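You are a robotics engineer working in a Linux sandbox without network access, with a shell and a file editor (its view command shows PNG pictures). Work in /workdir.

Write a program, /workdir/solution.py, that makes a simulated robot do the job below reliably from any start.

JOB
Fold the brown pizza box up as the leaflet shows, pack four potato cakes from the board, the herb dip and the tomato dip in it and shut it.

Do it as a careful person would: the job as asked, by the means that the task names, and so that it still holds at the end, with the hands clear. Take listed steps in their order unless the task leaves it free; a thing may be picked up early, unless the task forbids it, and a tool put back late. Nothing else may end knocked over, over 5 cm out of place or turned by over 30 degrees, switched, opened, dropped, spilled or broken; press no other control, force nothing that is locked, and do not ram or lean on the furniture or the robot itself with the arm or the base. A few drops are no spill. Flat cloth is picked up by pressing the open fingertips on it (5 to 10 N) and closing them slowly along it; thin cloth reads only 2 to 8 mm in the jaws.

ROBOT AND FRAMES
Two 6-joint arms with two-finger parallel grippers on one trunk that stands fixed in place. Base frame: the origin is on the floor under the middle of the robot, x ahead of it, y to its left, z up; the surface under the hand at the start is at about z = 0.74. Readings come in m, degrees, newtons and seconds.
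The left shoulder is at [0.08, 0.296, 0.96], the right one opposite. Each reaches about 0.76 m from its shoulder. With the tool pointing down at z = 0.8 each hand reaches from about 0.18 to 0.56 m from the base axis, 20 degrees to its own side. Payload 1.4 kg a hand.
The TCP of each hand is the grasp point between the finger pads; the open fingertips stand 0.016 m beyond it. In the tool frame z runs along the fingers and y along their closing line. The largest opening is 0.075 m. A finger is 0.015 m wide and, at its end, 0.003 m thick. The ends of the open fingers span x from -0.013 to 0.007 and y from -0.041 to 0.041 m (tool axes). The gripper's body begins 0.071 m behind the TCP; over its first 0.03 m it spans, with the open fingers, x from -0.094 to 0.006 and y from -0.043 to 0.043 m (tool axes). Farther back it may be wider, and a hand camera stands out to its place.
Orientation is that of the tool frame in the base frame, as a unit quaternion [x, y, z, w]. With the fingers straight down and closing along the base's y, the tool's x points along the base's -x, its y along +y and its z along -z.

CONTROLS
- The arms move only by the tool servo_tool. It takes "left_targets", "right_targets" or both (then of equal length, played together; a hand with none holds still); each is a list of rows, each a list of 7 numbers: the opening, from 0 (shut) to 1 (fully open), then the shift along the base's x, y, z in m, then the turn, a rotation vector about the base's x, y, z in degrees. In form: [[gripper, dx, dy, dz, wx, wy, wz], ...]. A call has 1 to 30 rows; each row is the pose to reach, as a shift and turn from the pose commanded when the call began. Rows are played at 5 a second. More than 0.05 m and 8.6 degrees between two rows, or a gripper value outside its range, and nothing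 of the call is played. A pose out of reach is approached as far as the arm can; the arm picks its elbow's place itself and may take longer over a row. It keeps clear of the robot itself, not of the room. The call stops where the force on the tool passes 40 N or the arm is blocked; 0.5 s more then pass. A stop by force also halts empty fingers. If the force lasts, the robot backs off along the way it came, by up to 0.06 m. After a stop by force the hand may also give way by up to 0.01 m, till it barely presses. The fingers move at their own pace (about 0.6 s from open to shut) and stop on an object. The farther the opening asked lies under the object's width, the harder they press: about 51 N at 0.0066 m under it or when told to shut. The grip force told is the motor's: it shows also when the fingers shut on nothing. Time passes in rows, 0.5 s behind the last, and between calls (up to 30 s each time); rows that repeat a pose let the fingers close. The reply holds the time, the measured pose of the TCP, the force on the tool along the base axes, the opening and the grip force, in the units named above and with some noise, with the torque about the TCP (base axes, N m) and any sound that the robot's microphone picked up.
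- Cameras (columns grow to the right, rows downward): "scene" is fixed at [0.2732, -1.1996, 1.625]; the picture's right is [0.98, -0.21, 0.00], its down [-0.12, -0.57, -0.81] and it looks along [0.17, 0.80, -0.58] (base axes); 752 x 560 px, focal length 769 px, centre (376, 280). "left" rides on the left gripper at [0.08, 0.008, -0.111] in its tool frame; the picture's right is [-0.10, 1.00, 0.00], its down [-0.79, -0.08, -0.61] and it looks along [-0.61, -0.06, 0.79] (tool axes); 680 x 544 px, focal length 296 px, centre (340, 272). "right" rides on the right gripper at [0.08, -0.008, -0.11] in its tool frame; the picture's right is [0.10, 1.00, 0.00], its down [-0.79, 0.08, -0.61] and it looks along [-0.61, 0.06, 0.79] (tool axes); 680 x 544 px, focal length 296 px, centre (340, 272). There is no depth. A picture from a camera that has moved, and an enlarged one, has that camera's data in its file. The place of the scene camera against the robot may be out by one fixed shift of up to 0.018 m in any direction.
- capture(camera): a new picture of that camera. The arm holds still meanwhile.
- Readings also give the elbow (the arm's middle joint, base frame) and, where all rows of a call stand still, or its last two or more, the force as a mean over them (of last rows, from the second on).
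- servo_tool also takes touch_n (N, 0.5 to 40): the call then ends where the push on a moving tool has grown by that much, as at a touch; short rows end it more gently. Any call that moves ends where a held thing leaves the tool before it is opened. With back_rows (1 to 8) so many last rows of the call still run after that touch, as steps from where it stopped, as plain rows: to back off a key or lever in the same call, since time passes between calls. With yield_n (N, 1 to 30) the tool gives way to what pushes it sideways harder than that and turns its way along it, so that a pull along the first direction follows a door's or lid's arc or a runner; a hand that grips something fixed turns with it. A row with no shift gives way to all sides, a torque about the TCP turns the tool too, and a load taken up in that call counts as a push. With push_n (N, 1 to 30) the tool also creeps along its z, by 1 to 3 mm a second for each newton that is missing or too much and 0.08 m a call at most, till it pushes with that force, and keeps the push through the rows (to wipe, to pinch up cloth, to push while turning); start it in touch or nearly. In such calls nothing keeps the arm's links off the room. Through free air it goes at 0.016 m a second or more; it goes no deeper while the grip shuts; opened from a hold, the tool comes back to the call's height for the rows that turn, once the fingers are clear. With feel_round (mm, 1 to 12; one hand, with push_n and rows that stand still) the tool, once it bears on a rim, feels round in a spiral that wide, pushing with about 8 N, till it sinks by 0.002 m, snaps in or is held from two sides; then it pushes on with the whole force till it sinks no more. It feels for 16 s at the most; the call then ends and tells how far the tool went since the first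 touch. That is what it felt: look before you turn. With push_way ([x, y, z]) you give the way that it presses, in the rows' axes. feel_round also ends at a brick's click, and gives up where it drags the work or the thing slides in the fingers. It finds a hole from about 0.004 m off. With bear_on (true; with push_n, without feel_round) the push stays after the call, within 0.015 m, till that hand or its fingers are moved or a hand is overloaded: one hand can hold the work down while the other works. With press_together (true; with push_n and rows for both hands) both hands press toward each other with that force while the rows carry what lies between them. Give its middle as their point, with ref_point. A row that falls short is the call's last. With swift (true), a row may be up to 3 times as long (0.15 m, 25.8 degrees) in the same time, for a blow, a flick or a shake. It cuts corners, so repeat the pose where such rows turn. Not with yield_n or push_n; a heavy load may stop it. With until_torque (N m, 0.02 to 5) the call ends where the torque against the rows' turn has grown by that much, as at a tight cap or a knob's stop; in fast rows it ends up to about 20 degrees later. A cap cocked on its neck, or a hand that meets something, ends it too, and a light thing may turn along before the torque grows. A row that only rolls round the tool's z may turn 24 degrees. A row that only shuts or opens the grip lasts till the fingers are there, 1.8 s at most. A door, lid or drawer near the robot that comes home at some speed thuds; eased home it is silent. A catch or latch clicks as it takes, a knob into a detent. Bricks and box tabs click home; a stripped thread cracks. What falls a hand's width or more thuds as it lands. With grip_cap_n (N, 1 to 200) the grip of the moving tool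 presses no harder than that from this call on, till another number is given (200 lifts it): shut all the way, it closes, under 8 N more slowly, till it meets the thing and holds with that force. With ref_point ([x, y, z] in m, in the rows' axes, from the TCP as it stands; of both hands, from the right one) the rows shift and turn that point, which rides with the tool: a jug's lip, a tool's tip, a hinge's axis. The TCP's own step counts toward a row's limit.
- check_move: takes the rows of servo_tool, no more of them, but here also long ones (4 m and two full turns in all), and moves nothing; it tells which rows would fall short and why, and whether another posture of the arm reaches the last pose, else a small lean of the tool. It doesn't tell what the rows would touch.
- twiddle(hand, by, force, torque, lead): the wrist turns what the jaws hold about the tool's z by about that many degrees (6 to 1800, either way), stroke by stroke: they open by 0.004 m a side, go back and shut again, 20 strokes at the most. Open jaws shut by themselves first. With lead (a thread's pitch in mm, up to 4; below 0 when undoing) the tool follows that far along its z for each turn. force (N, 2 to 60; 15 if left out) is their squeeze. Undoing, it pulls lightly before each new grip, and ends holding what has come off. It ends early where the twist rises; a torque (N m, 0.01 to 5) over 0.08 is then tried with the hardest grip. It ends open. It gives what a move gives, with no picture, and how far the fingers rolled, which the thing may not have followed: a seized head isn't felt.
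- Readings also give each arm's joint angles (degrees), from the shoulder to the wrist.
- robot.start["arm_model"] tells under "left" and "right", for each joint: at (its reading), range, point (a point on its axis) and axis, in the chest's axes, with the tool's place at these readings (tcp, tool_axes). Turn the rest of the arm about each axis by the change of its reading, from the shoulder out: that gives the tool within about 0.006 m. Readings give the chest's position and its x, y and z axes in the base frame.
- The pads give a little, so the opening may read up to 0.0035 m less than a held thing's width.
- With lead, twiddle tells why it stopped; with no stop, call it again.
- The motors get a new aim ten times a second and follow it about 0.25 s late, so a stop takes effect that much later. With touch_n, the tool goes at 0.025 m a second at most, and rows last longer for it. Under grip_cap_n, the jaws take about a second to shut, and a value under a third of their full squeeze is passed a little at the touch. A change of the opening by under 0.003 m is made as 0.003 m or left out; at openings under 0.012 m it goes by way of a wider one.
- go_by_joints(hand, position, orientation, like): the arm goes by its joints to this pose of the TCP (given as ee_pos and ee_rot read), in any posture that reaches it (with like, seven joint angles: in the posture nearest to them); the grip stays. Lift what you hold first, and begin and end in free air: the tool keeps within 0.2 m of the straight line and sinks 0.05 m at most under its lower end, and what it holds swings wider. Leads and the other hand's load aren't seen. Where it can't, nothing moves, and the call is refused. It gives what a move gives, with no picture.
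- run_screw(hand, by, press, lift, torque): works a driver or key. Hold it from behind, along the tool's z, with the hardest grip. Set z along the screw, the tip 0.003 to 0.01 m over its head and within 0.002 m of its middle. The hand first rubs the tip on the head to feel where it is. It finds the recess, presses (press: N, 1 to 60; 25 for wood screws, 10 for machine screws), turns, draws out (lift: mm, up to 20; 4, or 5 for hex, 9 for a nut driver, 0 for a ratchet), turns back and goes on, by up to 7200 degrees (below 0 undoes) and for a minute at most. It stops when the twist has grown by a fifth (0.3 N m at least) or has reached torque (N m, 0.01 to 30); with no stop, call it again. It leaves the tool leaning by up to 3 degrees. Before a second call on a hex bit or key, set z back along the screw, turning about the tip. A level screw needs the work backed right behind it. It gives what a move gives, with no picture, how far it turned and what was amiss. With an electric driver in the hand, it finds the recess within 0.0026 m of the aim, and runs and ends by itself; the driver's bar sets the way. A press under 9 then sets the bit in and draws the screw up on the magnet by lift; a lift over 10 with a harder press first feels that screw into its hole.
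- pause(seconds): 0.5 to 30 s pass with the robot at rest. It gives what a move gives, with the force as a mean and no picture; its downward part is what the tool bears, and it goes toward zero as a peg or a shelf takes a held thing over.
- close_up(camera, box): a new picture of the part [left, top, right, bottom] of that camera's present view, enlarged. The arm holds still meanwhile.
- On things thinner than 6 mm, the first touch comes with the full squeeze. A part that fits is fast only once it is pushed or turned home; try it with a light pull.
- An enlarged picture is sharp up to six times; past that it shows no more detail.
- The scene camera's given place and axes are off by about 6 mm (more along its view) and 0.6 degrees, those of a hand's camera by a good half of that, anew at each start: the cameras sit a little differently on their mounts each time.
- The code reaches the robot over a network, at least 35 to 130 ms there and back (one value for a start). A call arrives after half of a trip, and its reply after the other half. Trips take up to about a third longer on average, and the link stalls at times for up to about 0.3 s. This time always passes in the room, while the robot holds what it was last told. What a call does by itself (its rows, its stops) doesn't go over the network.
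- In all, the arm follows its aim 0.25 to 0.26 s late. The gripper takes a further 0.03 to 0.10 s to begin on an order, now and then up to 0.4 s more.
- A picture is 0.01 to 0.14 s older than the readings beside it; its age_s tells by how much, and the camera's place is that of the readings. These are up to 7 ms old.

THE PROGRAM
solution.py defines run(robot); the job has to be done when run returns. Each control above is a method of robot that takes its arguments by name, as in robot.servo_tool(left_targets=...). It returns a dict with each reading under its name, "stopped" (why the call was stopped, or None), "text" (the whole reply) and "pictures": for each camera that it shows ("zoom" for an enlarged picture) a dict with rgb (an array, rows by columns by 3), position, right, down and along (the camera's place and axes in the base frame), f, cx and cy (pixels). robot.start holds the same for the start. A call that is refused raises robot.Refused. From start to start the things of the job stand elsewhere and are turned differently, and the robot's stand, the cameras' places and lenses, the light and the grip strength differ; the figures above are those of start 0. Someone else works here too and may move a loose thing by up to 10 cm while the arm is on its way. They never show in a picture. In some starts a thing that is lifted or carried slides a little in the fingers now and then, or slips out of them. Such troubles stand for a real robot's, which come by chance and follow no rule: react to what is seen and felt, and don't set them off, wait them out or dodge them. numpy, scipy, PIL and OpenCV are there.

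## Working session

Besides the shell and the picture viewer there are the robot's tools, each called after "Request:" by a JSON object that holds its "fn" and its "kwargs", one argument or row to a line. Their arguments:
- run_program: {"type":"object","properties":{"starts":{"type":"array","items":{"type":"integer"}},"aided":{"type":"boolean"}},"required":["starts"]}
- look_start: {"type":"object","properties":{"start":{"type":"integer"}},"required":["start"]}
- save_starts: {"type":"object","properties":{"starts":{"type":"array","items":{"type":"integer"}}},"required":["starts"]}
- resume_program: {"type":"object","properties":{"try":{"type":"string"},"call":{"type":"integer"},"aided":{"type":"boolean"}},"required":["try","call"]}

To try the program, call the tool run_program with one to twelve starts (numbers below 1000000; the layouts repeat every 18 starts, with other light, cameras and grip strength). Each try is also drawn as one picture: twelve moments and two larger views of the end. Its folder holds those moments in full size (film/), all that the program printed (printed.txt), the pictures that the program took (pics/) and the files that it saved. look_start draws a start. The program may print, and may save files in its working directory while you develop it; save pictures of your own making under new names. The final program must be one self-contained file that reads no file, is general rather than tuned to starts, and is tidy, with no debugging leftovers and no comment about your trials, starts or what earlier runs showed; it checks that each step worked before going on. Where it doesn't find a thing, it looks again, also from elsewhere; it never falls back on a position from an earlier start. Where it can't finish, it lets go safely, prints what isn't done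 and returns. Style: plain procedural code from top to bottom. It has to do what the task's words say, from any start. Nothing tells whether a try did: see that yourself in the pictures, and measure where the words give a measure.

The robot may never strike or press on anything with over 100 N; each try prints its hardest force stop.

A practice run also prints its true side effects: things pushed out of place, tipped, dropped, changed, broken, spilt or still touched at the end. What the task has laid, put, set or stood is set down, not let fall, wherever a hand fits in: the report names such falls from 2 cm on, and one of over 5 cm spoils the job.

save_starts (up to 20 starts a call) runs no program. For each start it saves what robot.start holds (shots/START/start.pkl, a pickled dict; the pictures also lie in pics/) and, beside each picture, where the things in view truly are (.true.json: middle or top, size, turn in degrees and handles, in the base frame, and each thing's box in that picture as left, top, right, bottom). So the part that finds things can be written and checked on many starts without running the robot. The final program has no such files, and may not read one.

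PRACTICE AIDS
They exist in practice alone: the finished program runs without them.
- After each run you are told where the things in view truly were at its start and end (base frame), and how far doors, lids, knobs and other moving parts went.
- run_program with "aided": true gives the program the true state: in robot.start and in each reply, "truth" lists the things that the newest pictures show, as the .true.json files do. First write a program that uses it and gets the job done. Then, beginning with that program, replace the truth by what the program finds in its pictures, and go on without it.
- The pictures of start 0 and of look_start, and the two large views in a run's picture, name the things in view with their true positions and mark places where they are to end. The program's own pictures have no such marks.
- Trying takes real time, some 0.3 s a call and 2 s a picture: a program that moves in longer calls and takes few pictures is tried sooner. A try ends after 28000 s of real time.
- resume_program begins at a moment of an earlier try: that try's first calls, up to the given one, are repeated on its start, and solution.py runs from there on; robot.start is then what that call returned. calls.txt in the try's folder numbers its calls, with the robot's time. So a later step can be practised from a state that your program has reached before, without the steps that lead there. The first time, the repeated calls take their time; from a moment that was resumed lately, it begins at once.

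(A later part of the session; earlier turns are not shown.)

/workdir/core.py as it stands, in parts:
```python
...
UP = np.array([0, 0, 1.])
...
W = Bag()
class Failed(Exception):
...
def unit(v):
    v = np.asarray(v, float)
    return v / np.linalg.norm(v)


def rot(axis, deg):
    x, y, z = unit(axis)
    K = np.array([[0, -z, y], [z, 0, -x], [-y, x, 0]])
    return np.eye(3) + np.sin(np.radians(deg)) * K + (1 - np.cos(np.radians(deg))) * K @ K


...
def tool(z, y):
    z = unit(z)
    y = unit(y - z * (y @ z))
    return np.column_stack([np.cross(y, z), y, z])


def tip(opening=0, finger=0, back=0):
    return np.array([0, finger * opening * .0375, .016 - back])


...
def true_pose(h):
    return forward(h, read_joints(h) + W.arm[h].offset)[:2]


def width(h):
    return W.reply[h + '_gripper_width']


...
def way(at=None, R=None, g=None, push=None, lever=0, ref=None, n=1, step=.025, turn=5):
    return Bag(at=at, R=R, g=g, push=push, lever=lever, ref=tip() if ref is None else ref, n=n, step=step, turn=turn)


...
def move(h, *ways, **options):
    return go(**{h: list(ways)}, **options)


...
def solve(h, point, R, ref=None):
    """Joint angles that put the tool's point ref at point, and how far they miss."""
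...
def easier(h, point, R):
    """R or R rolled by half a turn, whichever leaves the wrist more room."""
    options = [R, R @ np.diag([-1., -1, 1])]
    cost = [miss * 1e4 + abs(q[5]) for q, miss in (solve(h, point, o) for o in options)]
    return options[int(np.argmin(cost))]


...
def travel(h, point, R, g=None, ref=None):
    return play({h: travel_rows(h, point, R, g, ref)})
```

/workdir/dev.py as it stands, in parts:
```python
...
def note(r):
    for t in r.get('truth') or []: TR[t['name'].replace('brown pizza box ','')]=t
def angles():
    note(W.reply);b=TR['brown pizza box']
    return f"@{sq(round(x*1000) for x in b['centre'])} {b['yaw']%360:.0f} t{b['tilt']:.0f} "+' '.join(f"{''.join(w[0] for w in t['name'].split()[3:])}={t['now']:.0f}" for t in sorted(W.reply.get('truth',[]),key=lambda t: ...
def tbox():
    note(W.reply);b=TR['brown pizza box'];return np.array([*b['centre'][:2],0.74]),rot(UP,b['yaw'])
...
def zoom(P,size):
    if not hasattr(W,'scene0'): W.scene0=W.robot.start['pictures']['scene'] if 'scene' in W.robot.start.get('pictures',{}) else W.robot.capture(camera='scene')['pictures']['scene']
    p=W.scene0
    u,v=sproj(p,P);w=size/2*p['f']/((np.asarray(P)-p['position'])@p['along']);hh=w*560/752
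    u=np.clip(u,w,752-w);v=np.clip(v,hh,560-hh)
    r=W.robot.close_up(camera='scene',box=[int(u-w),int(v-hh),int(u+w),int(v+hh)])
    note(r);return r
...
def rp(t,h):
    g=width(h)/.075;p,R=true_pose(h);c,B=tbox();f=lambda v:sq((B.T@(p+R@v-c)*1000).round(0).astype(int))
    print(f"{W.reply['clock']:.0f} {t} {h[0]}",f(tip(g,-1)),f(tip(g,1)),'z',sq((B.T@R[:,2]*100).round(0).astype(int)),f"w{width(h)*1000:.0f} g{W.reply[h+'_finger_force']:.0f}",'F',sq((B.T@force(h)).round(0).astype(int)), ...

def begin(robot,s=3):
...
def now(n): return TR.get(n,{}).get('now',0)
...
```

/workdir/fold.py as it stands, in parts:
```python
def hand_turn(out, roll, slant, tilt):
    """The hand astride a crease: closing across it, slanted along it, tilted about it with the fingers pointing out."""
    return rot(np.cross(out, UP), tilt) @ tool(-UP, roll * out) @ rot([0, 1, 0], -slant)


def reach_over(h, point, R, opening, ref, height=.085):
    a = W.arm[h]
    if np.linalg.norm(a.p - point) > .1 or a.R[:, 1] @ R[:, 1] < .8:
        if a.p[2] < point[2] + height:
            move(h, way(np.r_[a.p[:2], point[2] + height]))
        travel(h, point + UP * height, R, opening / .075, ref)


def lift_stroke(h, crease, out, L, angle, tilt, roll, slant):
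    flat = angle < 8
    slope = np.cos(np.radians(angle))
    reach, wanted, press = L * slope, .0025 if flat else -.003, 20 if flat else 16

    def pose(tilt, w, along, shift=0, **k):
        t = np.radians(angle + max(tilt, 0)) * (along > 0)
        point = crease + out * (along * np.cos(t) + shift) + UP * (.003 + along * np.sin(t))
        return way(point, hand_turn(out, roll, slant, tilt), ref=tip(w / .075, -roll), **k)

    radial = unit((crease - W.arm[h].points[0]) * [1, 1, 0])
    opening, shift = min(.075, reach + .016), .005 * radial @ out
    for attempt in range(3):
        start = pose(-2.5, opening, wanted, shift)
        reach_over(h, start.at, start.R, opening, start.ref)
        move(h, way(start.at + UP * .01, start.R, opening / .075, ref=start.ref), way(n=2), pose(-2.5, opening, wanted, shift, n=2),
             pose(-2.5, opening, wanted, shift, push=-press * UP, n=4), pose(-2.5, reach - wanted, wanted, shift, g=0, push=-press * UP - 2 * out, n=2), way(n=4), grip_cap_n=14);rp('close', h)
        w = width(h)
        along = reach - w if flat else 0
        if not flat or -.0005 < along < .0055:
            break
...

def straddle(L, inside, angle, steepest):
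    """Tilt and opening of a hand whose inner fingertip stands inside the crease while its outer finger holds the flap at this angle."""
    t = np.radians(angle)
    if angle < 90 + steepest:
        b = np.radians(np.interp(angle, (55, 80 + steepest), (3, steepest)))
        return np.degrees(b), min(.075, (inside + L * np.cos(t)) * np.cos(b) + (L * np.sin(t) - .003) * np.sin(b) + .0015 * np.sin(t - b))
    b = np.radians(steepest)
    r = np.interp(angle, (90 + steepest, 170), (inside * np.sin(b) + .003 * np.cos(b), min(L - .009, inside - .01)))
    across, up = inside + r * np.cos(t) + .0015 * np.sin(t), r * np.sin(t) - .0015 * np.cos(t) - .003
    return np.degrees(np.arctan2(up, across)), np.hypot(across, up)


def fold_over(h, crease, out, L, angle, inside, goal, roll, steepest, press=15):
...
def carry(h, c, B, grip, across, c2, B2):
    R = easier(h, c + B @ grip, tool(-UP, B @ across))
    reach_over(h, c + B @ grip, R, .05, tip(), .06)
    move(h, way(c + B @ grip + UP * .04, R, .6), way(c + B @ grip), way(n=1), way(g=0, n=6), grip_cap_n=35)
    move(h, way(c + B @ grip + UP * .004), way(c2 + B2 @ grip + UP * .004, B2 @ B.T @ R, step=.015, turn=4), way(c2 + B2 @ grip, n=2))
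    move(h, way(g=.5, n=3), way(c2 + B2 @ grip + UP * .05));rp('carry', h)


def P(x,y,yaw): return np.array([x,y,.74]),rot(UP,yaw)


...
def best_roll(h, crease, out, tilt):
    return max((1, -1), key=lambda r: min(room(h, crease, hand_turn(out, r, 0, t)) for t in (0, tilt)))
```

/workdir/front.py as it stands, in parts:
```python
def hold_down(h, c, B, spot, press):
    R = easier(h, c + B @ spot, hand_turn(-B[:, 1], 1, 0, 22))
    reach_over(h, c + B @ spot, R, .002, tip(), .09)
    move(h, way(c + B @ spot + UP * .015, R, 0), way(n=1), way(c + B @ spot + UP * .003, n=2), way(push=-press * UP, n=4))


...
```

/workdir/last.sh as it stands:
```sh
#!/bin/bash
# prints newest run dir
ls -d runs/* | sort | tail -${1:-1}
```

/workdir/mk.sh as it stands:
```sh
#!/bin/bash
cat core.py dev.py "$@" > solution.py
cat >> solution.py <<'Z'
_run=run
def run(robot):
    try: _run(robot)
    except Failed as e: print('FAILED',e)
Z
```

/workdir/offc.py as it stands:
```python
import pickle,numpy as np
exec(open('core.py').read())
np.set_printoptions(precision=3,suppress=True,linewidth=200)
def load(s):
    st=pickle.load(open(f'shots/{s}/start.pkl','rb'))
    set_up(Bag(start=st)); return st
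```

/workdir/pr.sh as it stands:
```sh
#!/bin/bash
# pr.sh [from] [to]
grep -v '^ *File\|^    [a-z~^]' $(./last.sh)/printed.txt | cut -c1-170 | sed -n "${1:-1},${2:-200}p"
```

```bash
cd /workdir && cat > e13.py <<'E'
def probe(h,name,spot,outv,L,inside,cap,press,inward,steps=(4,8,12,16),slant=0,t0=-2.5):
    c,B=tbox();crease=c+B@spot;out=B@outv;roll=best_roll(h,crease,out,40)
    def pose(b,w,**k): return way(crease+out*(shift-inside)+UP*.003,hand_turn(out,roll,slant,b),ref=tip(w/.075,-roll),**k)
    shift=.003*unit((crease-W.arm[h].points[0])*[1,1,0])@out
    opening=L+inside+.012;start=pose(t0,opening)
    reach_over(h,start.at,start.R,opening,start.ref)
    move(h,way(start.at+UP*.01,start.R,opening/.075,ref=start.ref),way(n=2),pose(t0,opening,n=2),pose(t0,opening,push=-press*UP,n=4),pose(t0,L+inside,g=0,push=-press*UP-inward*out,n=2),way(n=4),grip_cap_n=cap)
    def st():
        p,R=true_pose(h);g=width(h)/.075;o=p+R@tip(g,roll)-crease;note(W.reply)
        return f"[w{width(h)*1000:.1f} z{o[2]*1000:.1f} a{now(name):.1f}]"
    s=f"in{inside*1000:.0f} cap{cap} p{press} iw{inward} sl{slant} t{t0}: "+st();w=width(h);b0=t0
    for b in steps:
        move(h,pose(b,w,push=-press*UP-inward*out,turn=8));s+=st()
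        if width(h)<.02: break
    move(h,pose(b,opening,g=opening/.075,push=-4*UP,n=4),way(start.at+UP*.012,push=0*UP,ref=start.ref,n=2),way(start.at+UP*.02,start.R,ref=start.ref));note(W.reply)
    print(s,f'set {now(name):.1f}')
def run(robot):
    begin(robot);h='right';move('left',way(np.array([.3,.3,.95])))
    carry(h,*tbox(),np.array([.098,0.04,.03]),np.array([1,0,0]),*P(.43,-.12,180))
    c,B=tbox();move(h,way(W.arm[h].p*[1,1,0]+UP*.86));travel(h,c+B@[0,.2,.11],tool(-UP,np.array([0,1.,0])));zoom(c+B@[0,.2,0],.4)
    A=(h,'right lid wing',np.array([.092,.26,0]),np.array([1,0,0]),.040)
    for v in ((.005,6,20,2),(.005,10,20,2),(.015,10,20,2),(.015,14,20,4),(.005,14,20,4),(.015,20,28,6)): probe(*A,*v,steps=(3,6,9,12))
    A=(h,'lid flap',np.array([0,.347,0]),np.array([0,1,0]),.041)
    for v in ((.005,6,20,2),(.005,10,20,2),(.005,14,20,4),(.005,20,28,6)): probe(*A,*v,steps=(4,8,12,16,20,24))
E
./mk.sh fold.py front.py e13.py
```

```text
(no output)
```

Request:
{"fn": "resume_program", "kwargs": {
  "try": "046_start3",
  "call": 292,
  "aided": true
}}

```text
start 3: the program ran to its end; ended at 563 s after 153 calls; force stops 0; side effects: none; picture: runs/053_start3/film.png
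truly, at the start (base frame, m): brown pizza box middle [0.457, -0.194, 0.741], turned 170.0 degrees; potato cake middle [0.482, 0.121, 0.758], turned -156.0 degrees; brown pizza box inside top [0.457, -0.195, 0.743], turned 170.0 degrees; potato cake middle [0.421, 0.182, 0.758], turned 134.0 degrees; potato cake middle [0.485, 0.241, 0.758], turned -86.0 degrees; potato cake middle [0.546, 0.181, 0.758], turned -16.0 degrees; herb dip middle [0.55, 0.305, 0.761], turned -46.0 degrees; tomato dip middle [0.609, 0.243, 0.761], turned -46.0 degrees; brown pizza box right front ear middle [0.359, -0.047, 0.741], turned to -0.0 degrees (shut 90.0, open 0.0); brown pizza box right side middle [0.337, -0.173, 0.741], turned to 0.0 degrees (shut 90.0, open 0.0); brown pizza box front wall middle [0.479, -0.068, 0.741], turned to -0.0 degrees (shut 90.0, open 0.0); brown pizza box wall top middle [0.484, -0.04, 0.741], turned to -0.0 degrees (shut 90.0, open 0.0); board middle [0.516, 0.213, 0.744], turned -46.0 degrees; brown pizza box inner wall middle [0.489, -0.012, 0.741], turned to 0.0 degrees (shut 90.0, open 0.0); brown pizza box right back ear middle [0.315, -0.298, 0.741], turned to 0.0 degrees (shut 90.0, open 0.0); brown pizza box back wall middle [0.436, -0.319, 0.741], turned to -0.0 degrees (shut 90.0, open 0.0)
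truly, at the end (base frame, m): brown pizza box middle [0.426, -0.127, 0.742], turned 179.0 degrees; potato cake middle [0.482, 0.121, 0.758], turned -156.0 degrees; brown pizza box inside top [0.426, -0.129, 0.743], turned 179.0 degrees; potato cake middle [0.421, 0.182, 0.758], turned 134.0 degrees; potato cake middle [0.485, 0.241, 0.758], turned -86.0 degrees; potato cake middle [0.546, 0.181, 0.758], turned -16.0 degrees; herb dip middle [0.55, 0.305, 0.761], turned -46.0 degrees; tomato dip middle [0.609, 0.243, 0.761], turned -46.0 degrees; brown pizza box lid flap middle [0.423, -0.493, 0.747], turned to 14.3 degrees (shut 90.0, open 0.0); brown pizza box lid middle [0.424, -0.376, 0.741], turned to 0.0 degrees (shut 90.0, open 0.0); brown pizza box left lid wing middle [0.536, -0.381, 0.742], turned to 0.3 degrees (shut 90.0, open 0.0); brown pizza box right lid wing middle [0.312, -0.379, 0.743], turned to 4.7 degrees (shut 90.0, open 0.0); brown pizza box back wall middle [0.425, -0.254, 0.742], turned to -0.0 degrees (shut 90.0, open 0.0); brown pizza box left back ear middle [0.494, -0.228, 0.768], turned to 85.8 degrees (shut 90.0, open 0.0); brown pizza box right back ear middle [0.357, -0.226, 0.767], turned to 86.9 degrees (shut 90.0, open 0.0); board middle [0.516, 0.213, 0.744], turned -46.0 degrees
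truly, parts that move: brown pizza box right front ear turns from 90 (shut) to 0 (open) degrees: -0 at the start, -0 to 89.6 on the way, 89.6 at the end; brown pizza box right side turns from 90 (shut) to 0 (open) degrees: 0 at the start, 0 to 89.8 on the way, 89.7 at the end; brown pizza box front wall turns from 90 (shut) to 0 (open) degrees: -0 at the start, -0 to 89.6 on the way, 89.6 at the end; brown pizza box wall top turns from 90 (shut) to 0 (open) degrees: -0 at the start, -0 to 78.4 on the way, 78.3 at the end; brown pizza box inner wall turns from 90 (shut) to 0 (open) degrees: 0 at the start, 0 to 100.7 on the way, 100.7 at the end; brown pizza box right back ear turns from 90 (shut) to 0 (open) degrees: 0 at the start, 0 to 87 on the way, 86.9 at the end; brown pizza box back wall turns from 90 (shut) to 0 (open) degrees: -0 at the start, -0.3 to -0 on the way, -0 at the end; brown pizza box left side turns from 90 (shut) to 0 (open) degrees: 88.8 at the start, 88.8 to 88.8 on the way, 88.8 at the end
sync left [  0.1   0.9 -12.7] [0.564 0.469 0.114] 
sync right [ -0.8  -0.3 -13.5] [-0.32   0.806  0.1  ] 
445 carry r 67,36,80 105,36,80 z -2,-1,-100 w37 g0 F 0,0,-3 @423,-121,742 180 t0 fw=90 iw=101 lbe=86 rbe=87 rfe=90 rs=90 wt=78
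in5 cap6 p20 iw2 sl0 t-2.5: [w40.7 z-1.8 a0.2][w40.7 z2.7 a6.3][w40.7 z5.2 a9.6][w40.5 z7.0 a12.4][w35.3 z8.0 a0.2] set 0.3
in5 cap10 p20 iw2 sl0 t-2.5: [w41.2 z-1.8 a0.3][w41.2 z2.5 a6.3][w41.2 z4.9 a9.6][w40.9 z7.1 a12.2][w40.9 z8.9 a15.2] set 0.3
in15 cap10 p20 iw2 sl0 t-2.5: [w50.4 z-2.0 a0.5][w50.2 z3.3 a8.1][w50.0 z6.2 a11.7][w49.8 z8.7 a15.2][w49.6 z11.2 a18.9] set 2.8
in15 cap14 p20 iw4 sl0 t-2.5: [w51.4 z-2.5 a2.8][w51.2 z3.3 a10.5][w51.0 z6.0 a13.8][w50.8 z8.7 a17.3][w50.6 z11.2 a21.0] set 3.8
in5 cap14 p20 iw4 sl0 t-2.5: [w41.4 z-1.7 a5.1][w41.2 z2.4 a11.0][w41.2 z5.0 a12.5][w40.9 z7.0 a15.4][w40.9 z9.3 a18.8] set 4.4
in15 cap20 p28 iw6 sl0 t-2.5: [w50.0 z-4.9 a4.4][w49.6 z1.9 a11.1][w49.6 z5.8 a14.4][w49.3 z8.2 a17.3][w48.9 z10.8 a21.1] set 4.6
in5 cap6 p20 iw2 sl0 t-2.5: [w52.7 z-3.8 a0.3][w32.5 z1.0 a0.3][w0.0 z-0.4 a0.3] set 0.3
in5 cap10 p20 iw2 sl0 t-2.5: [w45.8 z-4.0 a0.2][w45.4 z1.9 a7.4][w45.1 z5.0 a11.6][w44.9 z8.1 a16.0][w44.7 z11.0 a20.3][w44.5 z13.9 a24.7][w44.3 z16.5 a28.6] set 7.8
in5 cap14 p20 iw4 sl0 t-2.5: [w46.4 z-4.2 a7.8][w46.2 z1.8 a15.1][w46.0 z4.9 a19.4][w44.5 z8.4 a24.3][w44.3 z10.7 a28.1][w42.8 z13.5 a32.5][w42.8 z15.8 a36.1] set 12.2
in5 cap20 p28 iw6 sl0 t-2.5: [w47.0 z-6.0 a12.2][w43.7 z-0.8 a19.1][w43.5 z2.0 a23.3][w43.0 z5.4 a28.3][w41.8 z8.1 a32.4][w39.9 z10.0 a35.5][w39.7 z12.1 a39.0] set 14.3
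```

```bash
cd /workdir && python3 - <<'E'
s=open('fold.py').read()
a=s.index('def lift_stroke');b=s.index('def straddle')
s=s[:a]+'''def lift_stroke(h, crease, out, L, angle, tilt, roll, inside=.01, cap=12, press=20):
    rise = L * np.sin(np.radians(angle))

    def pose(tilt, w=None, **k):
        b = np.radians(max(tilt, 0))
        t = b + np.arcsin(min(1, (rise + inside * np.sin(b)) / L))
        w = w or inside * np.cos(b) + L * np.cos(t - b)
        return way(crease + out * (shift - inside) + UP * .003, hand_turn(out, roll, 0, tilt), ref=tip(w / .075, -roll), **k)

    shift = .002 * unit((crease - W.arm[h].points[0]) * [1, 1, 0]) @ out
    opening = min(.075, inside + L * np.cos(np.radians(angle)) + .012)
    start = pose(-2.5, opening)
    reach_over(h, start.at, start.R, opening, start.ref)
    move(h, way(start.at + UP * .01, start.R, opening / .075, ref=start.ref), way(n=2), pose(-2.5, opening, n=2), pose(-2.5, opening, push=-press * UP, n=4),
         pose(-2.5, g=0, push=-press * UP - 3 * out, n=2), way(n=4), grip_cap_n=cap);rp('close', h)
    move(h, *[pose(b, push=-press * UP - 3 * out) for b in np.arange(0, tilt + 1, 3)], way(n=1));rp('rot', h)
    move(h, pose(tilt, opening, g=opening / .075, push=-4 * UP, n=4), way(start.at + UP * .012, push=0 * UP, ref=start.ref, n=2), way(start.at + UP * .02, start.R, ref=start.ref))


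'''+s[b:]
open('fold.py','w').write(s)
E
cat > e12.py <<'E'
def flap(h,name,spot,out,L,tilt,steep,rat,target=88):
    def geo():
        c,B=tbox();return c+B@spot,B@out,L,now(name)
    c,B=tbox();move(h,way(W.arm[h].p*[1,1,0]+UP*.86));travel(h,c+B@[0,.2,.11],tool(-UP,np.array([0,1.,0])));zoom(c+B@[0,.2,0],.4);roll=best_roll(h,*geo()[:2],tilt)
    for k in range(7):
        if geo()[3]>=40: break
        lift_stroke(h,*geo(),tilt,roll,*rat)
    else: raise Failed('lift')
    for k in range(4):
        if geo()[3]>target: break
        d=min(L+.012,.069-L*np.cos(np.radians(geo()[3])))
        fold_over(h,*geo(),d,168 if d>L-.003 else 140,roll,steep)
def run(robot):
    begin(robot);h='right';move('left',way(np.array([.3,.3,.95])))
    carry(h,*tbox(),np.array([.098,0.04,.03]),np.array([1,0,0]),*P(.425,-.12,180))
    flap(h,'right lid wing',np.array([.092,.26,0]),np.array([1,0,0]),.040,42,35,(.012,12,20))
    flap(h,'left lid wing',np.array([-.092,.26,0]),np.array([-1,0,0]),.040,48,38,(.012,12,20))
    flap(h,'lid flap',np.array([0,.347,0]),np.array([0,1,0]),.041,48,38,(.012,12,20))
    zoom(tbox()[0]+tbox()[1]@[0,.2,0],.45)
HIDE+=['ear','side','wall top','inner','front wall']
E
./mk.sh fold.py front.py e12.py
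```

```text
(no output)
```

Request:
{"fn": "resume_program", "kwargs": {
  "try": "046_start3",
  "call": 292,
  "aided": true
}}

```text
start 3: the program ran to its end; ended at 722 s after 178 calls; force stops 0; side effects: none; picture: runs/054_start3/film.png
truly, at the start (base frame, m): brown pizza box middle [0.457, -0.194, 0.741], turned 170.0 degrees; potato cake middle [0.482, 0.121, 0.758], turned -156.0 degrees; brown pizza box inside top [0.457, -0.195, 0.743], turned 170.0 degrees; potato cake middle [0.421, 0.182, 0.758], turned 134.0 degrees; potato cake middle [0.485, 0.241, 0.758], turned -86.0 degrees; potato cake middle [0.546, 0.181, 0.758], turned -16.0 degrees; herb dip middle [0.55, 0.305, 0.761], turned -46.0 degrees; tomato dip middle [0.609, 0.243, 0.761], turned -46.0 degrees; brown pizza box right front ear middle [0.359, -0.047, 0.741], turned to -0.0 degrees (shut 90.0, open 0.0); brown pizza box right side middle [0.337, -0.173, 0.741], turned to 0.0 degrees (shut 90.0, open 0.0); brown pizza box front wall middle [0.479, -0.068, 0.741], turned to -0.0 degrees (shut 90.0, open 0.0); brown pizza box wall top middle [0.484, -0.04, 0.741], turned to -0.0 degrees (shut 90.0, open 0.0); board middle [0.516, 0.213, 0.744], turned -46.0 degrees; brown pizza box inner wall middle [0.489, -0.012, 0.741], turned to 0.0 degrees (shut 90.0, open 0.0); brown pizza box right back ear middle [0.315, -0.298, 0.741], turned to 0.0 degrees (shut 90.0, open 0.0); brown pizza box back wall middle [0.436, -0.319, 0.741], turned to -0.0 degrees (shut 90.0, open 0.0)
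truly, at the end (base frame, m): brown pizza box middle [0.421, -0.106, 0.741], turned 176.0 degrees; potato cake middle [0.482, 0.121, 0.758], turned -156.0 degrees; brown pizza box inside top [0.421, -0.108, 0.743], turned 176.0 degrees; potato cake middle [0.421, 0.182, 0.758], turned 134.0 degrees; potato cake middle [0.485, 0.241, 0.758], turned -86.0 degrees; potato cake middle [0.546, 0.181, 0.758], turned -16.0 degrees; herb dip middle [0.55, 0.305, 0.761], turned -46.0 degrees; tomato dip middle [0.609, 0.243, 0.761], turned -46.0 degrees; brown pizza box lid flap middle [0.397, -0.449, 0.763], turned to 94.6 degrees (shut 90.0, open 0.0); brown pizza box lid middle [0.403, -0.355, 0.741], turned to -0.0 degrees (shut 90.0, open 0.0); brown pizza box right lid wing middle [0.312, -0.352, 0.762], turned to 91.7 degrees (shut 90.0, open 0.0); brown pizza box left lid wing middle [0.514, -0.366, 0.749], turned to 22.5 degrees (shut 90.0, open 0.0); brown pizza box back wall middle [0.412, -0.233, 0.741], turned to -0.0 degrees (shut 90.0, open 0.0); brown pizza box right back ear middle [0.346, -0.201, 0.767], turned to 86.4 degrees (shut 90.0, open 0.0); brown pizza box left back ear middle [0.482, -0.211, 0.768], turned to 85.4 degrees (shut 90.0, open 0.0); board middle [0.516, 0.213, 0.744], turned -46.0 degrees
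truly, parts that move: brown pizza box right front ear turns from 90 (shut) to 0 (open) degrees: -0 at the start, -0 to 89.6 on the way, 89.6 at the end; brown pizza box right side turns from 90 (shut) to 0 (open) degrees: 0 at the start, 0 to 89.8 on the way, 89.5 at the end; brown pizza box front wall turns from 90 (shut) to 0 (open) degrees: -0 at the start, -0 to 89.6 on the way, 89.6 at the end; brown pizza box wall top turns from 90 (shut) to 0 (open) degrees: -0 at the start, -0 to 78.4 on the way, 78.3 at the end; brown pizza box inner wall turns from 90 (shut) to 0 (open) degrees: 0 at the start, 0 to 100.7 on the way, 100.7 at the end; brown pizza box right back ear turns from 90 (shut) to 0 (open) degrees: 0 at the start, 0 to 87 on the way, 86.4 at the end; brown pizza box back wall turns from 90 (shut) to 0 (open) degrees: -0 at the start, -0.3 to -0 on the way, -0 at the end; brown pizza box left side turns from 90 (shut) to 0 (open) degrees: 88.8 at the start, 88.6 to 88.8 on the way, 88.6 at the end
1 F -8,1,19 @441,-122,742 179 t0 llw=17 rlw=92
EXTRA ['stopped in row 18 (right hand): the arm was blocked; the commanded pose is now the measured one']
548 rot r -98,260,4 -122,259,31 z -74,-1,-67 w36 g5 F 2,-1,6 @435,-120,742 177 t0 llw=68 rlw=92
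556 close r -76,257,-3 -124,258,-6 z 7,0,-100 w48 g11 F -7,-1,21 @434,-120,742 178 t0 llw=33 rlw=92
EXTRA ['stopped in row 18 (right hand): the arm was blocked; the commanded pose is now the measured one']
562 rot r -89,256,1 -93,256,4 z -71,-2,-70 w5 g10 F -1,0,4 @432,-119,742 177 t0 llw=129 rlw=92
588 over r -53,260,-1 -72,260,3 z -21,-3,-98 w20 g0 F -1,0,19 @424,-112,742 174 t0 llw=27 rlw=92
593 free r -56,262,67 -131,260,70 z -5,0,-100 w74 g0 F 0,0,-2 @423,-113,742 174 t0 llw=27 rlw=92
EXTRA ['stopped in row 30 (right hand): the arm was blocked (hand on something outside); the commanded pose is now the measured one']
613 over r -56,259,4 -71,259,15 z -61,1,-79 w19 g0 F -2,0,-1 @422,-114,742 175 t0 llw=24 rlw=92
617 free r -59,259,68 -134,259,72 z -5,1,-100 w75 g0 F 0,1,-2 @422,-114,742 174 t0 llw=24 rlw=92
EXTRA ['stopped in row 30 (right hand): the arm was blocked (hand on something outside); the commanded pose is now the measured one']
637 over r -53,260,3 -71,260,16 z -61,2,-79 w23 g0 F 0,1,4 @418,-115,742 175 t0 llw=24 rlw=92
641 free r -56,259,71 -131,261,75 z -5,1,-100 w75 g0 F 1,1,-1 @418,-115,742 175 t0 llw=23 rlw=92
EXTRA ['stopped in row 30 (right hand): the arm was blocked (hand on something outside); the commanded pose is now the measured one']
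657 over r -54,258,2 -71,258,15 z -60,2,-80 w22 g0 F 0,1,3 @420,-118,742 176 t0 llw=22 rlw=92
661 free r -57,257,71 -132,259,75 z -5,0,-100 w75 g0 F 1,1,-1 @420,-118,742 176 t0 llw=22 rlw=92
672 close r 9,385,-4 9,336,-1 z 1,-6,-100 w49 g14 F 0,5,24 @420,-118,742 176 t0 llw=22 rlw=92
676 rot r 9,367,29 10,342,-1 z 1,76,-65 w39 g14 F 2,5,23 @420,-116,742 176 t0 llw=22 lf=54 rlw=92
683 close r 8,380,-4 7,331,-1 z 0,-5,-100 w49 g14 F 0,5,26 @420,-115,742 176 t0 llw=22 lf=23 rlw=92
688 rot r 7,365,26 8,342,-1 z 0,76,-65 w36 g7 F 0,4,24 @421,-109,742 176 t0 llw=22 lf=79 rlw=92
695 close r 8,364,-4 8,333,-2 z 1,-6,-100 w31 g1 F -1,5,24 @421,-109,742 176 t0 llw=22 lf=57 rlw=92
700 rot r 7,339,1 7,337,-1 z 0,73,-68 w2 g14 F 4,4,23 @421,-107,742 176 t0 llw=22 lf=137 rlw=92
717 over r 6,314,6 6,294,0 z 0,27,-96 w21 g0 F 1,1,12 @421,-108,742 176 t0 llw=22 lf=166 rlw=92
722 free r 1,366,75 0,291,68 z -2,8,-100 w75 g0 F 0,-1,-2 @421,-106,741 176 t0 llw=22 lf=95 rlw=92
```

```bash
cd /workdir && ./pr.sh 3 19 | cut -c1-130
```

```text
445 carry r 67,36,80 104,36,80 z -2,0,-100 w37 g0 F 1,0,-2 @417,-121,742 180 t0 
459 close r 85,257,0 130,258,-2 z -4,-2,-100 w45 g14 F 6,-2,22 @417,-121,742 180 t0 
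463 rot r 86,257,1 115,258,27 z 68,-1,-73 w39 g12 F 11,0,19 @418,-121,742 180 t0 rlw=46
470 close r 84,257,0 127,257,-2 z -4,-2,-100 w42 g14 F 7,-1,22 @418,-121,742 180 t0 rlw=18
474 rot r 90,255,1 117,255,26 z 68,-3,-73 w37 g13 F 10,0,20 @419,-121,742 181 t0 rlw=65
481 close r 84,256,0 127,257,-2 z -3,-2,-100 w43 g15 F 6,-2,21 @419,-121,742 181 t0 rlw=30
485 rot r 87,257,1 111,258,24 z 69,-2,-73 w33 g9 F 10,0,20 @420,-121,742 181 t0 rlw=79
492 close r 85,257,-1 110,257,-2 z -5,-1,-100 w25 g2 F 5,2,22 @421,-121,742 181 t0 rlw=59
496 rot r 84,259,0 87,259,2 z 60,-1,-80 w4 g18 F 12,0,21 @439,-122,742 180 t0 rlw=121
513 over r 44,257,1 64,258,6 z 28,1,-96 w20 g0 F -2,-1,11 @443,-123,742 179 t0 rlw=164
518 free r 30,261,76 104,261,78 z 2,0,-100 w75 g0 F 0,0,-2 @443,-122,741 179 t0 rlw=92
531 close r -77,259,-1 -136,259,-4 z 5,0,-100 w58 g14 F -5,0,19 @444,-123,742 179 t0 llw=2 rlw=92
EXTRA ['stopped in row 18 (right hand): the arm was blocked (hand on something outside); the commanded pose is now the measured on
536 rot r -81,259,2 -81,259,2 z -69,0,-72 w0 g41 F -1,1,2 @441,-122,742 179 t0 llw=17 rlw=92
544 close r -77,260,-2 -130,261,-5 z 6,1,-100 w53 g11 F -8,1,19 @441,-122,742 179 t0 llw=17 rlw=92
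EXTRA ['stopped in row 18 (right hand): the arm was blocked; the commanded pose is now the measured one']
548 rot r -98,260,4 -122,259,31 z -74,-1,-67 w36 g5 F 2,-1,6 @435,-120,742 177 t0 llw=68 rlw=92
```

```bash
cd /workdir
python3 - <<'E'
s=open('fold.py').read()
a=s.index("    move(h, *[pose(b, push=-press * UP - 3 * out)");b=s.index('def straddle')
s=s[:a]+'''    move(h, *[pose(b, push=-np.interp(b, (24, 42), (press, 13)) * UP - np.interp(b, (24, 42), (3, 1)) * out) for b in np.arange(0, tilt + 1, 3)], way(n=1));rp('rot', h)
    p, R = true_pose(h)
    shift = (p + R @ tip(width(h) / .075, -roll) - crease) @ out + inside - .002
    end = pose(-2.5, opening)
    move(h, pose(tilt, opening, g=opening / .075, push=-4 * UP, n=4), way(end.at + UP * .012, push=0 * UP, ref=end.ref, n=2), way(end.at + UP * .02, end.R, ref=end.ref))


'''+s[b:]
s=s.replace('inside=.01, cap=12','inside=.012, cap=12')
open('fold.py','w').write(s)
E
cat > lid.py <<'E'
def chain(wall, lid, along, depth=0):
    """Point (towards the lid, up) of the lid in the box's frame, for given crease angles."""
    a, t = np.radians([wall, wall + lid])
    return np.array([0, .1015 + .0535 * np.cos(a) + along * np.cos(t) - depth * np.sin(t), .0015 + .0535 * np.sin(a) + along * np.sin(t) + depth * np.cos(t)])


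def pull_lid(h, c, B, goal):
    def pose(wall, lid, **k):
        R = rot(B[:, 0], (wall + lid) * .9 - 20) @ R0
        return way(c + B @ (chain(wall, lid, .075, .02) + [.092, 0, 0]), R, **k)

    R0 = easier(h, c + B @ [.092, .23, .02], tool(-UP, B[:, 0]))
    start = pose(0, 0)
    reach_over(h, start.at, start.R, .04, tip(), .08)
    move(h, way(start.at + UP * .04, start.R, .5), start, way(n=1), way(g=0, n=6), grip_cap_n=30);rp('pinch', h)
    move(h, *[pose(a, min(a * .5, 8 + a * .22), push=B @ chain(a, 90, 1) * np.interp(a, (0, 17, 60), (0, 2, 3.5))) for a in np.linspace(0, goal, 10)], way(n=3));rp('pulled', h)
    move(h, *[pose(a, a * .2, push=0 * UP) for a in np.linspace(goal, goal / 2, 4)], way(g=.5, n=3), way(pose(goal / 2, 0).at + UP * .09));rp('let', h)


def sweep(h, c, B, path, forward=25):
    """Lead the shut fingertips along (y, z, tilt, forward push, down push) in the box's frame."""
    def pose(y, z, tilt, ahead=0, down=0):
        R = rot(B[:, 1], forward * side) @ hand_turn(-B[:, 1], roll, 0, tilt)
        return way(c + B @ [0, y, z], R, 0, -ahead * B[:, 1] - down * UP, step=.012)
    side = np.sign((rot(B[:, 1], 10) @ -UP)[0])
    roll = 1 if hand_turn(-B[:, 1], 1, 0, 0)[0, 0] < 0 else -1
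    return [pose(*v) for v in path]
E
cat > e14.py <<'E'
def flap(h,name,spot,out,L,tilt,steep,target=88):
    def geo():
        c,B=tbox();return c+B@spot,B@out,L,now(name)
    c,B=tbox();move(h,way(W.arm[h].p*[1,1,0]+UP*.86));travel(h,c+B@[0,.2,.11],tool(-UP,np.array([0,1.,0])));zoom(c+B@[0,.2,0],.4);roll=best_roll(h,*geo()[:2],tilt)
    for k in range(9):
        if geo()[3]>target: break
        if geo()[3]<55: lift_stroke(h,*geo(),tilt,roll)
        else:
            d=min(L+.012,.065-L*np.cos(np.radians(geo()[3])))
            fold_over(h,*geo(),d,168 if d>L-.003 else 140,roll,steep)
def run(robot):
    begin(robot);h='right'
    move(h,way(W.arm[h].p+UP*.04));travel(h,tbox()[0]+UP*.13,tool(-UP,np.array([0,1.,0])))
    carry(h,*tbox(),np.array([.098,0.04,.03]),np.array([1,0,0]),*P(.385,-.09,180))
    flap(h,'left lid wing',np.array([-.092,.26,0]),np.array([-1,0,0]),.040,48,38)
    move(h,way(W.arm[h].p+UP*.04));travel(h,tbox()[0]+UP*.13,tool(-UP,np.array([0,1.,0])))
    carry(h,*tbox(),np.array([.098,0.04,.03]),np.array([1,0,0]),*P(.40,-.09,180))
    c,B=tbox();move(h,way(W.arm[h].p+UP*.04));travel(h,c+B@[.09,.23,.12],tool(-UP,np.array([0,1.,0])))
    print('MARK',W.reply['clock'])
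    hold_down('left',c,B,np.array([0,-.03,0]),14);zoom(c+B@[0,.15,0],.5)
    pull_lid(h,*tbox(),50);zoom(c+B@[0,.15,0],.5)
HIDE+=['ear','side','wall top','inner','front wall']
E
./mk.sh fold.py front.py lid.py e14.py; tail -2 runs/054_start3/calls.txt
```

```text
469 722.1 s servo_tool
470 722.1 s close_up
```

Request:
{"fn": "resume_program", "kwargs": {
  "try": "054_start3",
  "call": 469,
  "aided": true
}}

```text
start 3: the program ran to its end; ended at 813 s after 61 calls; force stops 0; side effects: none; picture: runs/055_start3/film.png
truly, at the start (base frame, m): brown pizza box middle [0.457, -0.194, 0.741], turned 170.0 degrees; potato cake middle [0.482, 0.121, 0.758], turned -156.0 degrees; brown pizza box inside top [0.457, -0.195, 0.743], turned 170.0 degrees; potato cake middle [0.421, 0.182, 0.758], turned 134.0 degrees; potato cake middle [0.485, 0.241, 0.758], turned -86.0 degrees; potato cake middle [0.546, 0.181, 0.758], turned -16.0 degrees; herb dip middle [0.55, 0.305, 0.761], turned -46.0 degrees; tomato dip middle [0.609, 0.243, 0.761], turned -46.0 degrees; brown pizza box right front ear middle [0.359, -0.047, 0.741], turned to -0.0 degrees (shut 90.0, open 0.0); brown pizza box right side middle [0.337, -0.173, 0.741], turned to 0.0 degrees (shut 90.0, open 0.0); brown pizza box front wall middle [0.479, -0.068, 0.741], turned to -0.0 degrees (shut 90.0, open 0.0); brown pizza box wall top middle [0.484, -0.04, 0.741], turned to -0.0 degrees (shut 90.0, open 0.0); board middle [0.516, 0.213, 0.744], turned -46.0 degrees; brown pizza box inner wall middle [0.489, -0.012, 0.741], turned to 0.0 degrees (shut 90.0, open 0.0); brown pizza box right back ear middle [0.315, -0.298, 0.741], turned to 0.0 degrees (shut 90.0, open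 0.0); brown pizza box back wall middle [0.436, -0.319, 0.741], turned to -0.0 degrees (shut 90.0, open 0.0)
truly, at the end (base frame, m): brown pizza box middle [0.392, -0.088, 0.742], turned -180.0 degrees; potato cake middle [0.482, 0.121, 0.758], turned -156.0 degrees; brown pizza box inside top [0.392, -0.089, 0.743], turned -180.0 degrees; potato cake middle [0.421, 0.182, 0.758], turned 134.0 degrees; potato cake middle [0.485, 0.241, 0.758], turned -86.0 degrees; potato cake middle [0.546, 0.181, 0.758], turned -16.0 degrees; herb dip middle [0.55, 0.305, 0.761], turned -46.0 degrees; tomato dip middle [0.609, 0.243, 0.761], turned -46.0 degrees; brown pizza box right lid wing middle [0.301, -0.341, 0.762], turned to 91.5 degrees (shut 90.0, open 0.0); brown pizza box lid middle [0.392, -0.337, 0.741], turned to 0.1 degrees (shut 90.0, open 0.0); brown pizza box right back ear middle [0.324, -0.188, 0.767], turned to 86.3 degrees (shut 90.0, open 0.0); brown pizza box lid flap middle [0.393, -0.439, 0.762], turned to 75.4 degrees (shut 90.0, open 0.0); brown pizza box back wall middle [0.392, -0.215, 0.742], turned to -0.2 degrees (shut 90.0, open 0.0); brown pizza box left lid wing middle [0.482, -0.34, 0.762], turned to 95.8 degrees (shut 90.0, open 0.0); brown pizza box left back ear middle [0.461, -0.188, 0.768], turned to 85.3 degrees (shut 90.0, open 0.0); brown pizza box right side middle [0.296, -0.088, 0.767], turned to 89.4 degrees (shut 90.0, open 0.0)
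truly, parts that move: brown pizza box right front ear turns from 90 (shut) to 0 (open) degrees: -0 at the start, -0 to 89.6 on the way, 89.6 at the end; brown pizza box right side turns from 90 (shut) to 0 (open) degrees: 0 at the start, 0 to 89.8 on the way, 89.4 at the end; brown pizza box front wall turns from 90 (shut) to 0 (open) degrees: -0 at the start, -0 to 89.6 on the way, 89.6 at the end; brown pizza box wall top turns from 90 (shut) to 0 (open) degrees: -0 at the start, -0 to 78.4 on the way, 77.8 at the end; brown pizza box inner wall turns from 90 (shut) to 0 (open) degrees: 0 at the start, 0 to 101.2 on the way, 101.2 at the end; brown pizza box right back ear turns from 90 (shut) to 0 (open) degrees: 0 at the start, 0 to 87 on the way, 86.3 at the end; brown pizza box back wall turns from 90 (shut) to 0 (open) degrees: -0 at the start, -0.3 to -0 on the way, -0.2 at the end; brown pizza box left side turns from 90 (shut) to 0 (open) degrees: 88.8 at the start, 88.6 to 88.8 on the way, 88.6 at the end
sync left [ 3.9 -0.1 -1.9] [-0.01  -1.392  0.001] 
sync right [ -3.5   1.2 -13.1] [0.277 1.255 0.056] 
739 carry r 70,32,80 107,32,80 z -1,-2,-100 w37 g0 F 0,0,-3 @379,-92,742 180 t0 
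752 close r -74,262,-2 -127,262,-5 z 6,1,-100 w53 g12 F -7,1,20 @380,-92,742 180 t0 llw=23 lf=95 rlw=92
756 rot r -88,263,3 -106,260,22 z -73,-1,-69 w26 g10 F 5,-1,28 @376,-89,742 178 t0 llw=89 lf=89 rlw=92
764 close r -75,261,-2 -111,261,-5 z 8,0,-100 w36 g2 F -4,3,21 @378,-77,742 176 t0 llw=56 lf=75 rlw=92
768 rot r -86,260,-1 -88,260,1 z -70,-2,-71 w3 g13 F 0,1,17 @375,-75,742 174 t0 llw=134 lf=70 rlw=92
785 over r -47,261,0 -64,261,4 z -23,-1,-97 w18 g0 F 0,0,15 @365,-73,742 173 t0 llw=169 lf=76 rlw=92
790 free r -58,261,73 -133,259,78 z -8,1,-100 w75 g0 F 0,0,-2 @365,-74,742 173 t0 llw=96 lf=75 rlw=92
808 carry r 65,40,81 102,40,80 z -2,-1,-100 w37 g0 F -1,-1,-4 @392,-88,742 180 t0 
MARK 812.8
FAILED the left hand cannot reach [ 0.392 -0.058  0.83 ]
```

```bash
cd /workdir && python3 - <<'E'
s=open('front.py').read()
s=s.replace("hand_turn(-B[:, 1], 1, 0, 22))","hand_turn(B[:, 1] * (1 if h == 'left' else -1), 1, 0, 22))")
open('front.py','w').write(s)
s=open('e14.py').read()
a=s.index("    move(h,way(W.arm[h].p+UP*.04));travel(h,tbox()[0]+UP*.13");b=s.index("    c,B=tbox();move(h,way(W.arm[h].p+UP*.04));travel(h,c+B@[.09")
s=s[:a]+"    flap(h,'lid flap',np.array([0,.347,0]),np.array([0,1,0]),.041,48,38,94)\n"+s[b:]
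s=s.replace('range(9)','range(3)')
open('e14.py','w').write(s)
E
./mk.sh fold.py front.py lid.py e14.py; tail -2 runs/055_start3/calls.txt
```

```text
529 808.8 s check_move
530 812.8 s servo_tool
```

Request:
{"fn": "resume_program", "kwargs": {
  "try": "055_start3",
  "call": 530,
  "aided": true
}}

```text
start 3: the program ran to its end; ended at 864 s after 42 calls; force stops 0; side effects: cake box is still touched; cake box right dust is still touched; picture: runs/056_start3/film.png
truly, at the start (base frame, m): brown pizza box middle [0.457, -0.194, 0.741], turned 170.0 degrees; potato cake middle [0.482, 0.121, 0.758], turned -156.0 degrees; brown pizza box inside top [0.457, -0.195, 0.743], turned 170.0 degrees; potato cake middle [0.421, 0.182, 0.758], turned 134.0 degrees; potato cake middle [0.485, 0.241, 0.758], turned -86.0 degrees; potato cake middle [0.546, 0.181, 0.758], turned -16.0 degrees; herb dip middle [0.55, 0.305, 0.761], turned -46.0 degrees; tomato dip middle [0.609, 0.243, 0.761], turned -46.0 degrees; brown pizza box right front ear middle [0.359, -0.047, 0.741], turned to -0.0 degrees (shut 90.0, open 0.0); brown pizza box right side middle [0.337, -0.173, 0.741], turned to 0.0 degrees (shut 90.0, open 0.0); brown pizza box front wall middle [0.479, -0.068, 0.741], turned to -0.0 degrees (shut 90.0, open 0.0); brown pizza box wall top middle [0.484, -0.04, 0.741], turned to -0.0 degrees (shut 90.0, open 0.0); board middle [0.516, 0.213, 0.744], turned -46.0 degrees; brown pizza box inner wall middle [0.489, -0.012, 0.741], turned to 0.0 degrees (shut 90.0, open 0.0); brown pizza box right back ear middle [0.315, -0.298, 0.741], turned to 0.0 degrees (shut 90.0, open 0.0); brown pizza box back wall middle [0.436, -0.319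, 0.741], turned to -0.0 degrees (shut 90.0, open 0.0)
truly, at the end (base frame, m): brown pizza box middle [0.392, -0.082, 0.741], turned 180.0 degrees; potato cake middle [0.482, 0.121, 0.758], turned -156.0 degrees; brown pizza box inside top [0.392, -0.084, 0.743], turned 180.0 degrees; potato cake middle [0.421, 0.182, 0.758], turned 134.0 degrees; potato cake middle [0.485, 0.241, 0.758], turned -86.0 degrees; potato cake middle [0.546, 0.181, 0.758], turned -16.0 degrees; herb dip middle [0.55, 0.305, 0.761], turned -46.0 degrees; tomato dip middle [0.609, 0.243, 0.761], turned -46.0 degrees; brown pizza box right lid wing middle [0.299, -0.335, 0.762], turned to 89.0 degrees (shut 90.0, open 0.0); brown pizza box inner wall middle [0.392, 0.013, 0.769], turned to 101.3 degrees (shut 90.0, open 0.0); brown pizza box front wall middle [0.392, 0.02, 0.767], turned to 89.6 degrees (shut 90.0, open 0.0); brown pizza box wall top middle [0.392, 0.016, 0.793], turned to 77.8 degrees (shut 90.0, open 0.0); brown pizza box right front ear middle [0.325, 0.016, 0.767], turned to 89.6 degrees (shut 90.0, open 0.0); brown pizza box right side middle [0.295, -0.082, 0.767], turned to 89.3 degrees (shut 90.0, open 0.0); brown pizza box lid middle [0.392, -0.331, 0.742], turned to -0.1 degrees (shut 90.0, open 0.0); brown pizza box left side middle [0.489, -0.082, 0.767], turned to 88.6 degrees (shut 90.0, open 0.0)
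truly, parts that move: brown pizza box right front ear turns from 90 (shut) to 0 (open) degrees: -0 at the start, -0 to 89.6 on the way, 89.6 at the end; brown pizza box right side turns from 90 (shut) to 0 (open) degrees: 0 at the start, 0 to 89.5 on the way, 89.3 at the end; brown pizza box front wall turns from 90 (shut) to 0 (open) degrees: -0 at the start, -0 to 89.6 on the way, 89.6 at the end; brown pizza box wall top turns from 90 (shut) to 0 (open) degrees: -0 at the start, -0 to 77.9 on the way, 77.8 at the end; brown pizza box inner wall turns from 90 (shut) to 0 (open) degrees: 0 at the start, 0 to 101.3 on the way, 101.3 at the end; brown pizza box right back ear turns from 90 (shut) to 0 (open) degrees: 0 at the start, 0 to 86.4 on the way, 86.3 at the end; brown pizza box back wall turns from 90 (shut) to 0 (open) degrees: -0 at the start, -0.3 to -0 on the way, -0 at the end; brown pizza box lid flap turns from 90 (shut) to 0 (open) degrees: 94.6 at the start, 70 to 168.4 on the way, 99.5 at the end
sync left [ 3.7 -0.3 -2. ] [-0.096 -1.279 -0.136] 
sync right [ 0.8  0.3 -8.6] [-0.001  0.113 -0.116] 
840 over r 3,314,5 3,294,0 z 0,24,-97 w21 g0 F 1,2,9 @393,-86,742 180 t0 llw=96 lf=168 rlw=92
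845 free r -5,373,78 -4,298,74 z -2,6,-100 w75 g0 F 0,-2,-3 @393,-82,742 180 t0 llw=96 lf=100 rlw=92
MARK 848.2
864 pinch r 92,228,20 90,228,20 z -1,-35,-94 w2 g32 F 0,0,3 @392,-82,741 180 t0 rlw=89
FAILED a move is out of the right hand's reach
```

```bash
cd /workdir && cat > t1.py <<'E'
exec(open('offc.py').read());exec(open('fold.py').read());exec(open('lid.py').read())
load(3);h='right'
c,B=P(.392,-.082,180)
for sx in(1,-1):
  for roll in(1,-1):
    for a in(0,15,30,40,50):
        l=min(a*.5,8+a*.22)
        R=rot(B[:,0],(a+l)*.9-20)@tool(-UP,roll*B[:,0]);p=c+B@(chain(a,l,.075,.02)+[sx*.092,0,0])
        q,m=solve(h,p,R);print(sx,roll,a,p,R[:,2].round(2),R[:,0].round(2),q.round(0),round(m,4))
E
python3 t1.py
```

```text
1 1 0 [ 0.3   -0.312  0.761] [ 0.    0.34 -0.94] [-0.   -0.94 -0.34] [ -8.  14. 140.  29.  70. -98.] 0.0
1 1 15 [ 0.3   -0.297  0.803] [-0. -0. -1.] [-0. -1.  0.] [ 11.   7. 137.  36.  90. -79.] 0.0
1 1 30 [ 0.3   -0.269  0.835] [-0.   -0.34 -0.94] [-0.   -0.94  0.34] [ 29.  15. 126.  50. 107. -59.] 0.0
1 1 40 [ 0.3   -0.249  0.85 ] [-0.   -0.52 -0.86] [-0.   -0.86  0.52] [ 37.  23. 117.  60. 114. -48.] 0.0
1 1 50 [ 0.3   -0.226  0.86 ] [-0.   -0.67 -0.74] [-0.   -0.74  0.67] [ 44.  34. 106.  72. 119. -38.] 0.0
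1 -1 0 [ 0.3   -0.312  0.761] [ 0.    0.34 -0.94] [0.   0.94 0.34] [-26.  26. 133.  30.  72.  63.] 0.0
1 -1 15 [ 0.3   -0.297  0.803] [-0. -0. -1.] [ 0.  1. -0.] [ -9.   7. 137.  36.  90.  81.] 0.0
1 -1 30 [ 0.3   -0.269  0.835] [-0.   -0.34 -0.94] [ 0.    0.94 -0.34] [ 12.   3. 131.  50. 110. 103.] 0.0
1 -1 40 [ 0.3   -0.249  0.85 ] [-0.   -0.52 -0.86] [ 0.    0.86 -0.52] [ 24.   9. 124.  62. 118. 118.] 0.0
1 -1 50 [ 0.3   -0.226  0.86 ] [-0.   -0.67 -0.74] [ 0.    0.74 -0.67] [ 34.  18. 114.  75. 124. 118.] 0.0513
-1 1 0 [ 0.484 -0.312  0.761] [ 0.    0.34 -0.94] [-0.   -0.94 -0.34] [ -4.  45.  88.  48.  70. -95.] 0.0
-1 1 15 [ 0.484 -0.297  0.803] [-0. -0. -1.] [-0. -1.  0.] [  6.  41.  85.  53.  90. -84.] 0.0
-1 1 30 [ 0.484 -0.269  0.835] [-0.   -0.34 -0.94] [-0.   -0.94  0.34] [ 18.  47.  74.  65. 109. -71.] 0.0
-1 1 40 [ 0.484 -0.249  0.85 ] [-0.   -0.52 -0.86] [-0.   -0.86  0.52] [ 23.  54.  63.  76. 118. -63.] 0.0
-1 1 50 [ 0.484 -0.226  0.86 ] [-0.   -0.67 -0.74] [-0.   -0.74  0.67] [ 28.  66.  45.  88. 126. -54.] 0.0183
-1 -1 0 [ 0.484 -0.312  0.761] [ 0.    0.34 -0.94] [0.   0.94 0.34] [-15.  53.  82.  51.  71.  74.] 0.0
-1 -1 15 [ 0.484 -0.297  0.803] [-0. -0. -1.] [ 0.  1. -0.] [-5. 41. 86. 53. 90. 85.] 0.0
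-1 -1 30 [ 0.484 -0.269  0.835] [-0.   -0.34 -0.94] [ 0.    0.94 -0.34] [  7.  39.  80.  63. 110.  97.] 0.0
-1 -1 40 [ 0.484 -0.249  0.85 ] [-0.   -0.52 -0.86] [ 0.    0.86 -0.52] [ 14.  43.  72.  73. 120. 107.] 0.0
-1 -1 50 [ 0.484 -0.226  0.86 ] [-0.   -0.67 -0.74] [ 0.    0.74 -0.67] [ 21.  52.  59.  88. 129. 117.] 0.0
```

```bash
cd /workdir && python3 - <<'E'
s=open('lid.py').read()
s=s.replace("R0 = easier(h, c + B @ [.092, .23, .02], tool(-UP, B[:, 0]))","R0 = tool(-UP, B[:, 0])")
open('lid.py','w').write(s)
E
cat > e15.py <<'E'
def steps(h,c,B,path,tag):
    for w in sweep(h,c,B,path):
        move(h,w,way(n=1));rp(tag,h)
def run(robot):
    begin(robot);h='right'
    c,B=tbox();move(h,way(W.arm[h].p+UP*.02))
    hold_down('left',c,B,np.array([0,-.03,0]),14);zoom(c+B@[0,.15,0],.5)
    pull_lid(h,*tbox(),50);zoom(c+B@[0,.15,0],.5)
    c,B=tbox();a,l=now('back wall'),now('lid');e=chain(a,l,.192)
    w=sweep(h,c,B,[(.39,.16,55),(.38,.02,55),(e[1]-.02,.02,55)])
    move(h,way(W.arm[h].p*[1,1,0]+UP*.96));travel(h,w[0].at+UP*.04,w[0].R,0);move(h,*w);rp('under',h)
    steps(h,c,B,[(.29,.09,55,1),(.23,.095,55,2),(.17,.095,55,4),(.12,.095,55,7),(.09,.095,55,9),(.07,.095,55,10)],'sw')
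    zoom(c+B@[0,.05,.05],.5)
    steps(h,c,B,[(.16,.1,55,0),(.26,.12,55,0)],'back')
    zoom(c+B@[0,.05,.05],.5)
HIDE+=['ear','side','wall top','inner','front wall']
E
./mk.sh fold.py front.py lid.py e15.py; grep -n "" runs/056_start3/calls.txt | tail -24 | head -12
```

```text
549:549 827.7 s servo_tool
550:550 827.8 s check_move
551:551 829.1 s servo_tool
552:552 829.2 s check_move
553:553 831.8 s servo_tool
554:554 831.9 s check_move
555:555 838.5 s servo_tool
556:556 838.5 s check_move
557:557 840.0 s servo_tool
558:558 840.1 s check_move
559:559 845.2 s servo_tool
560:560 845.3 s check_move
```

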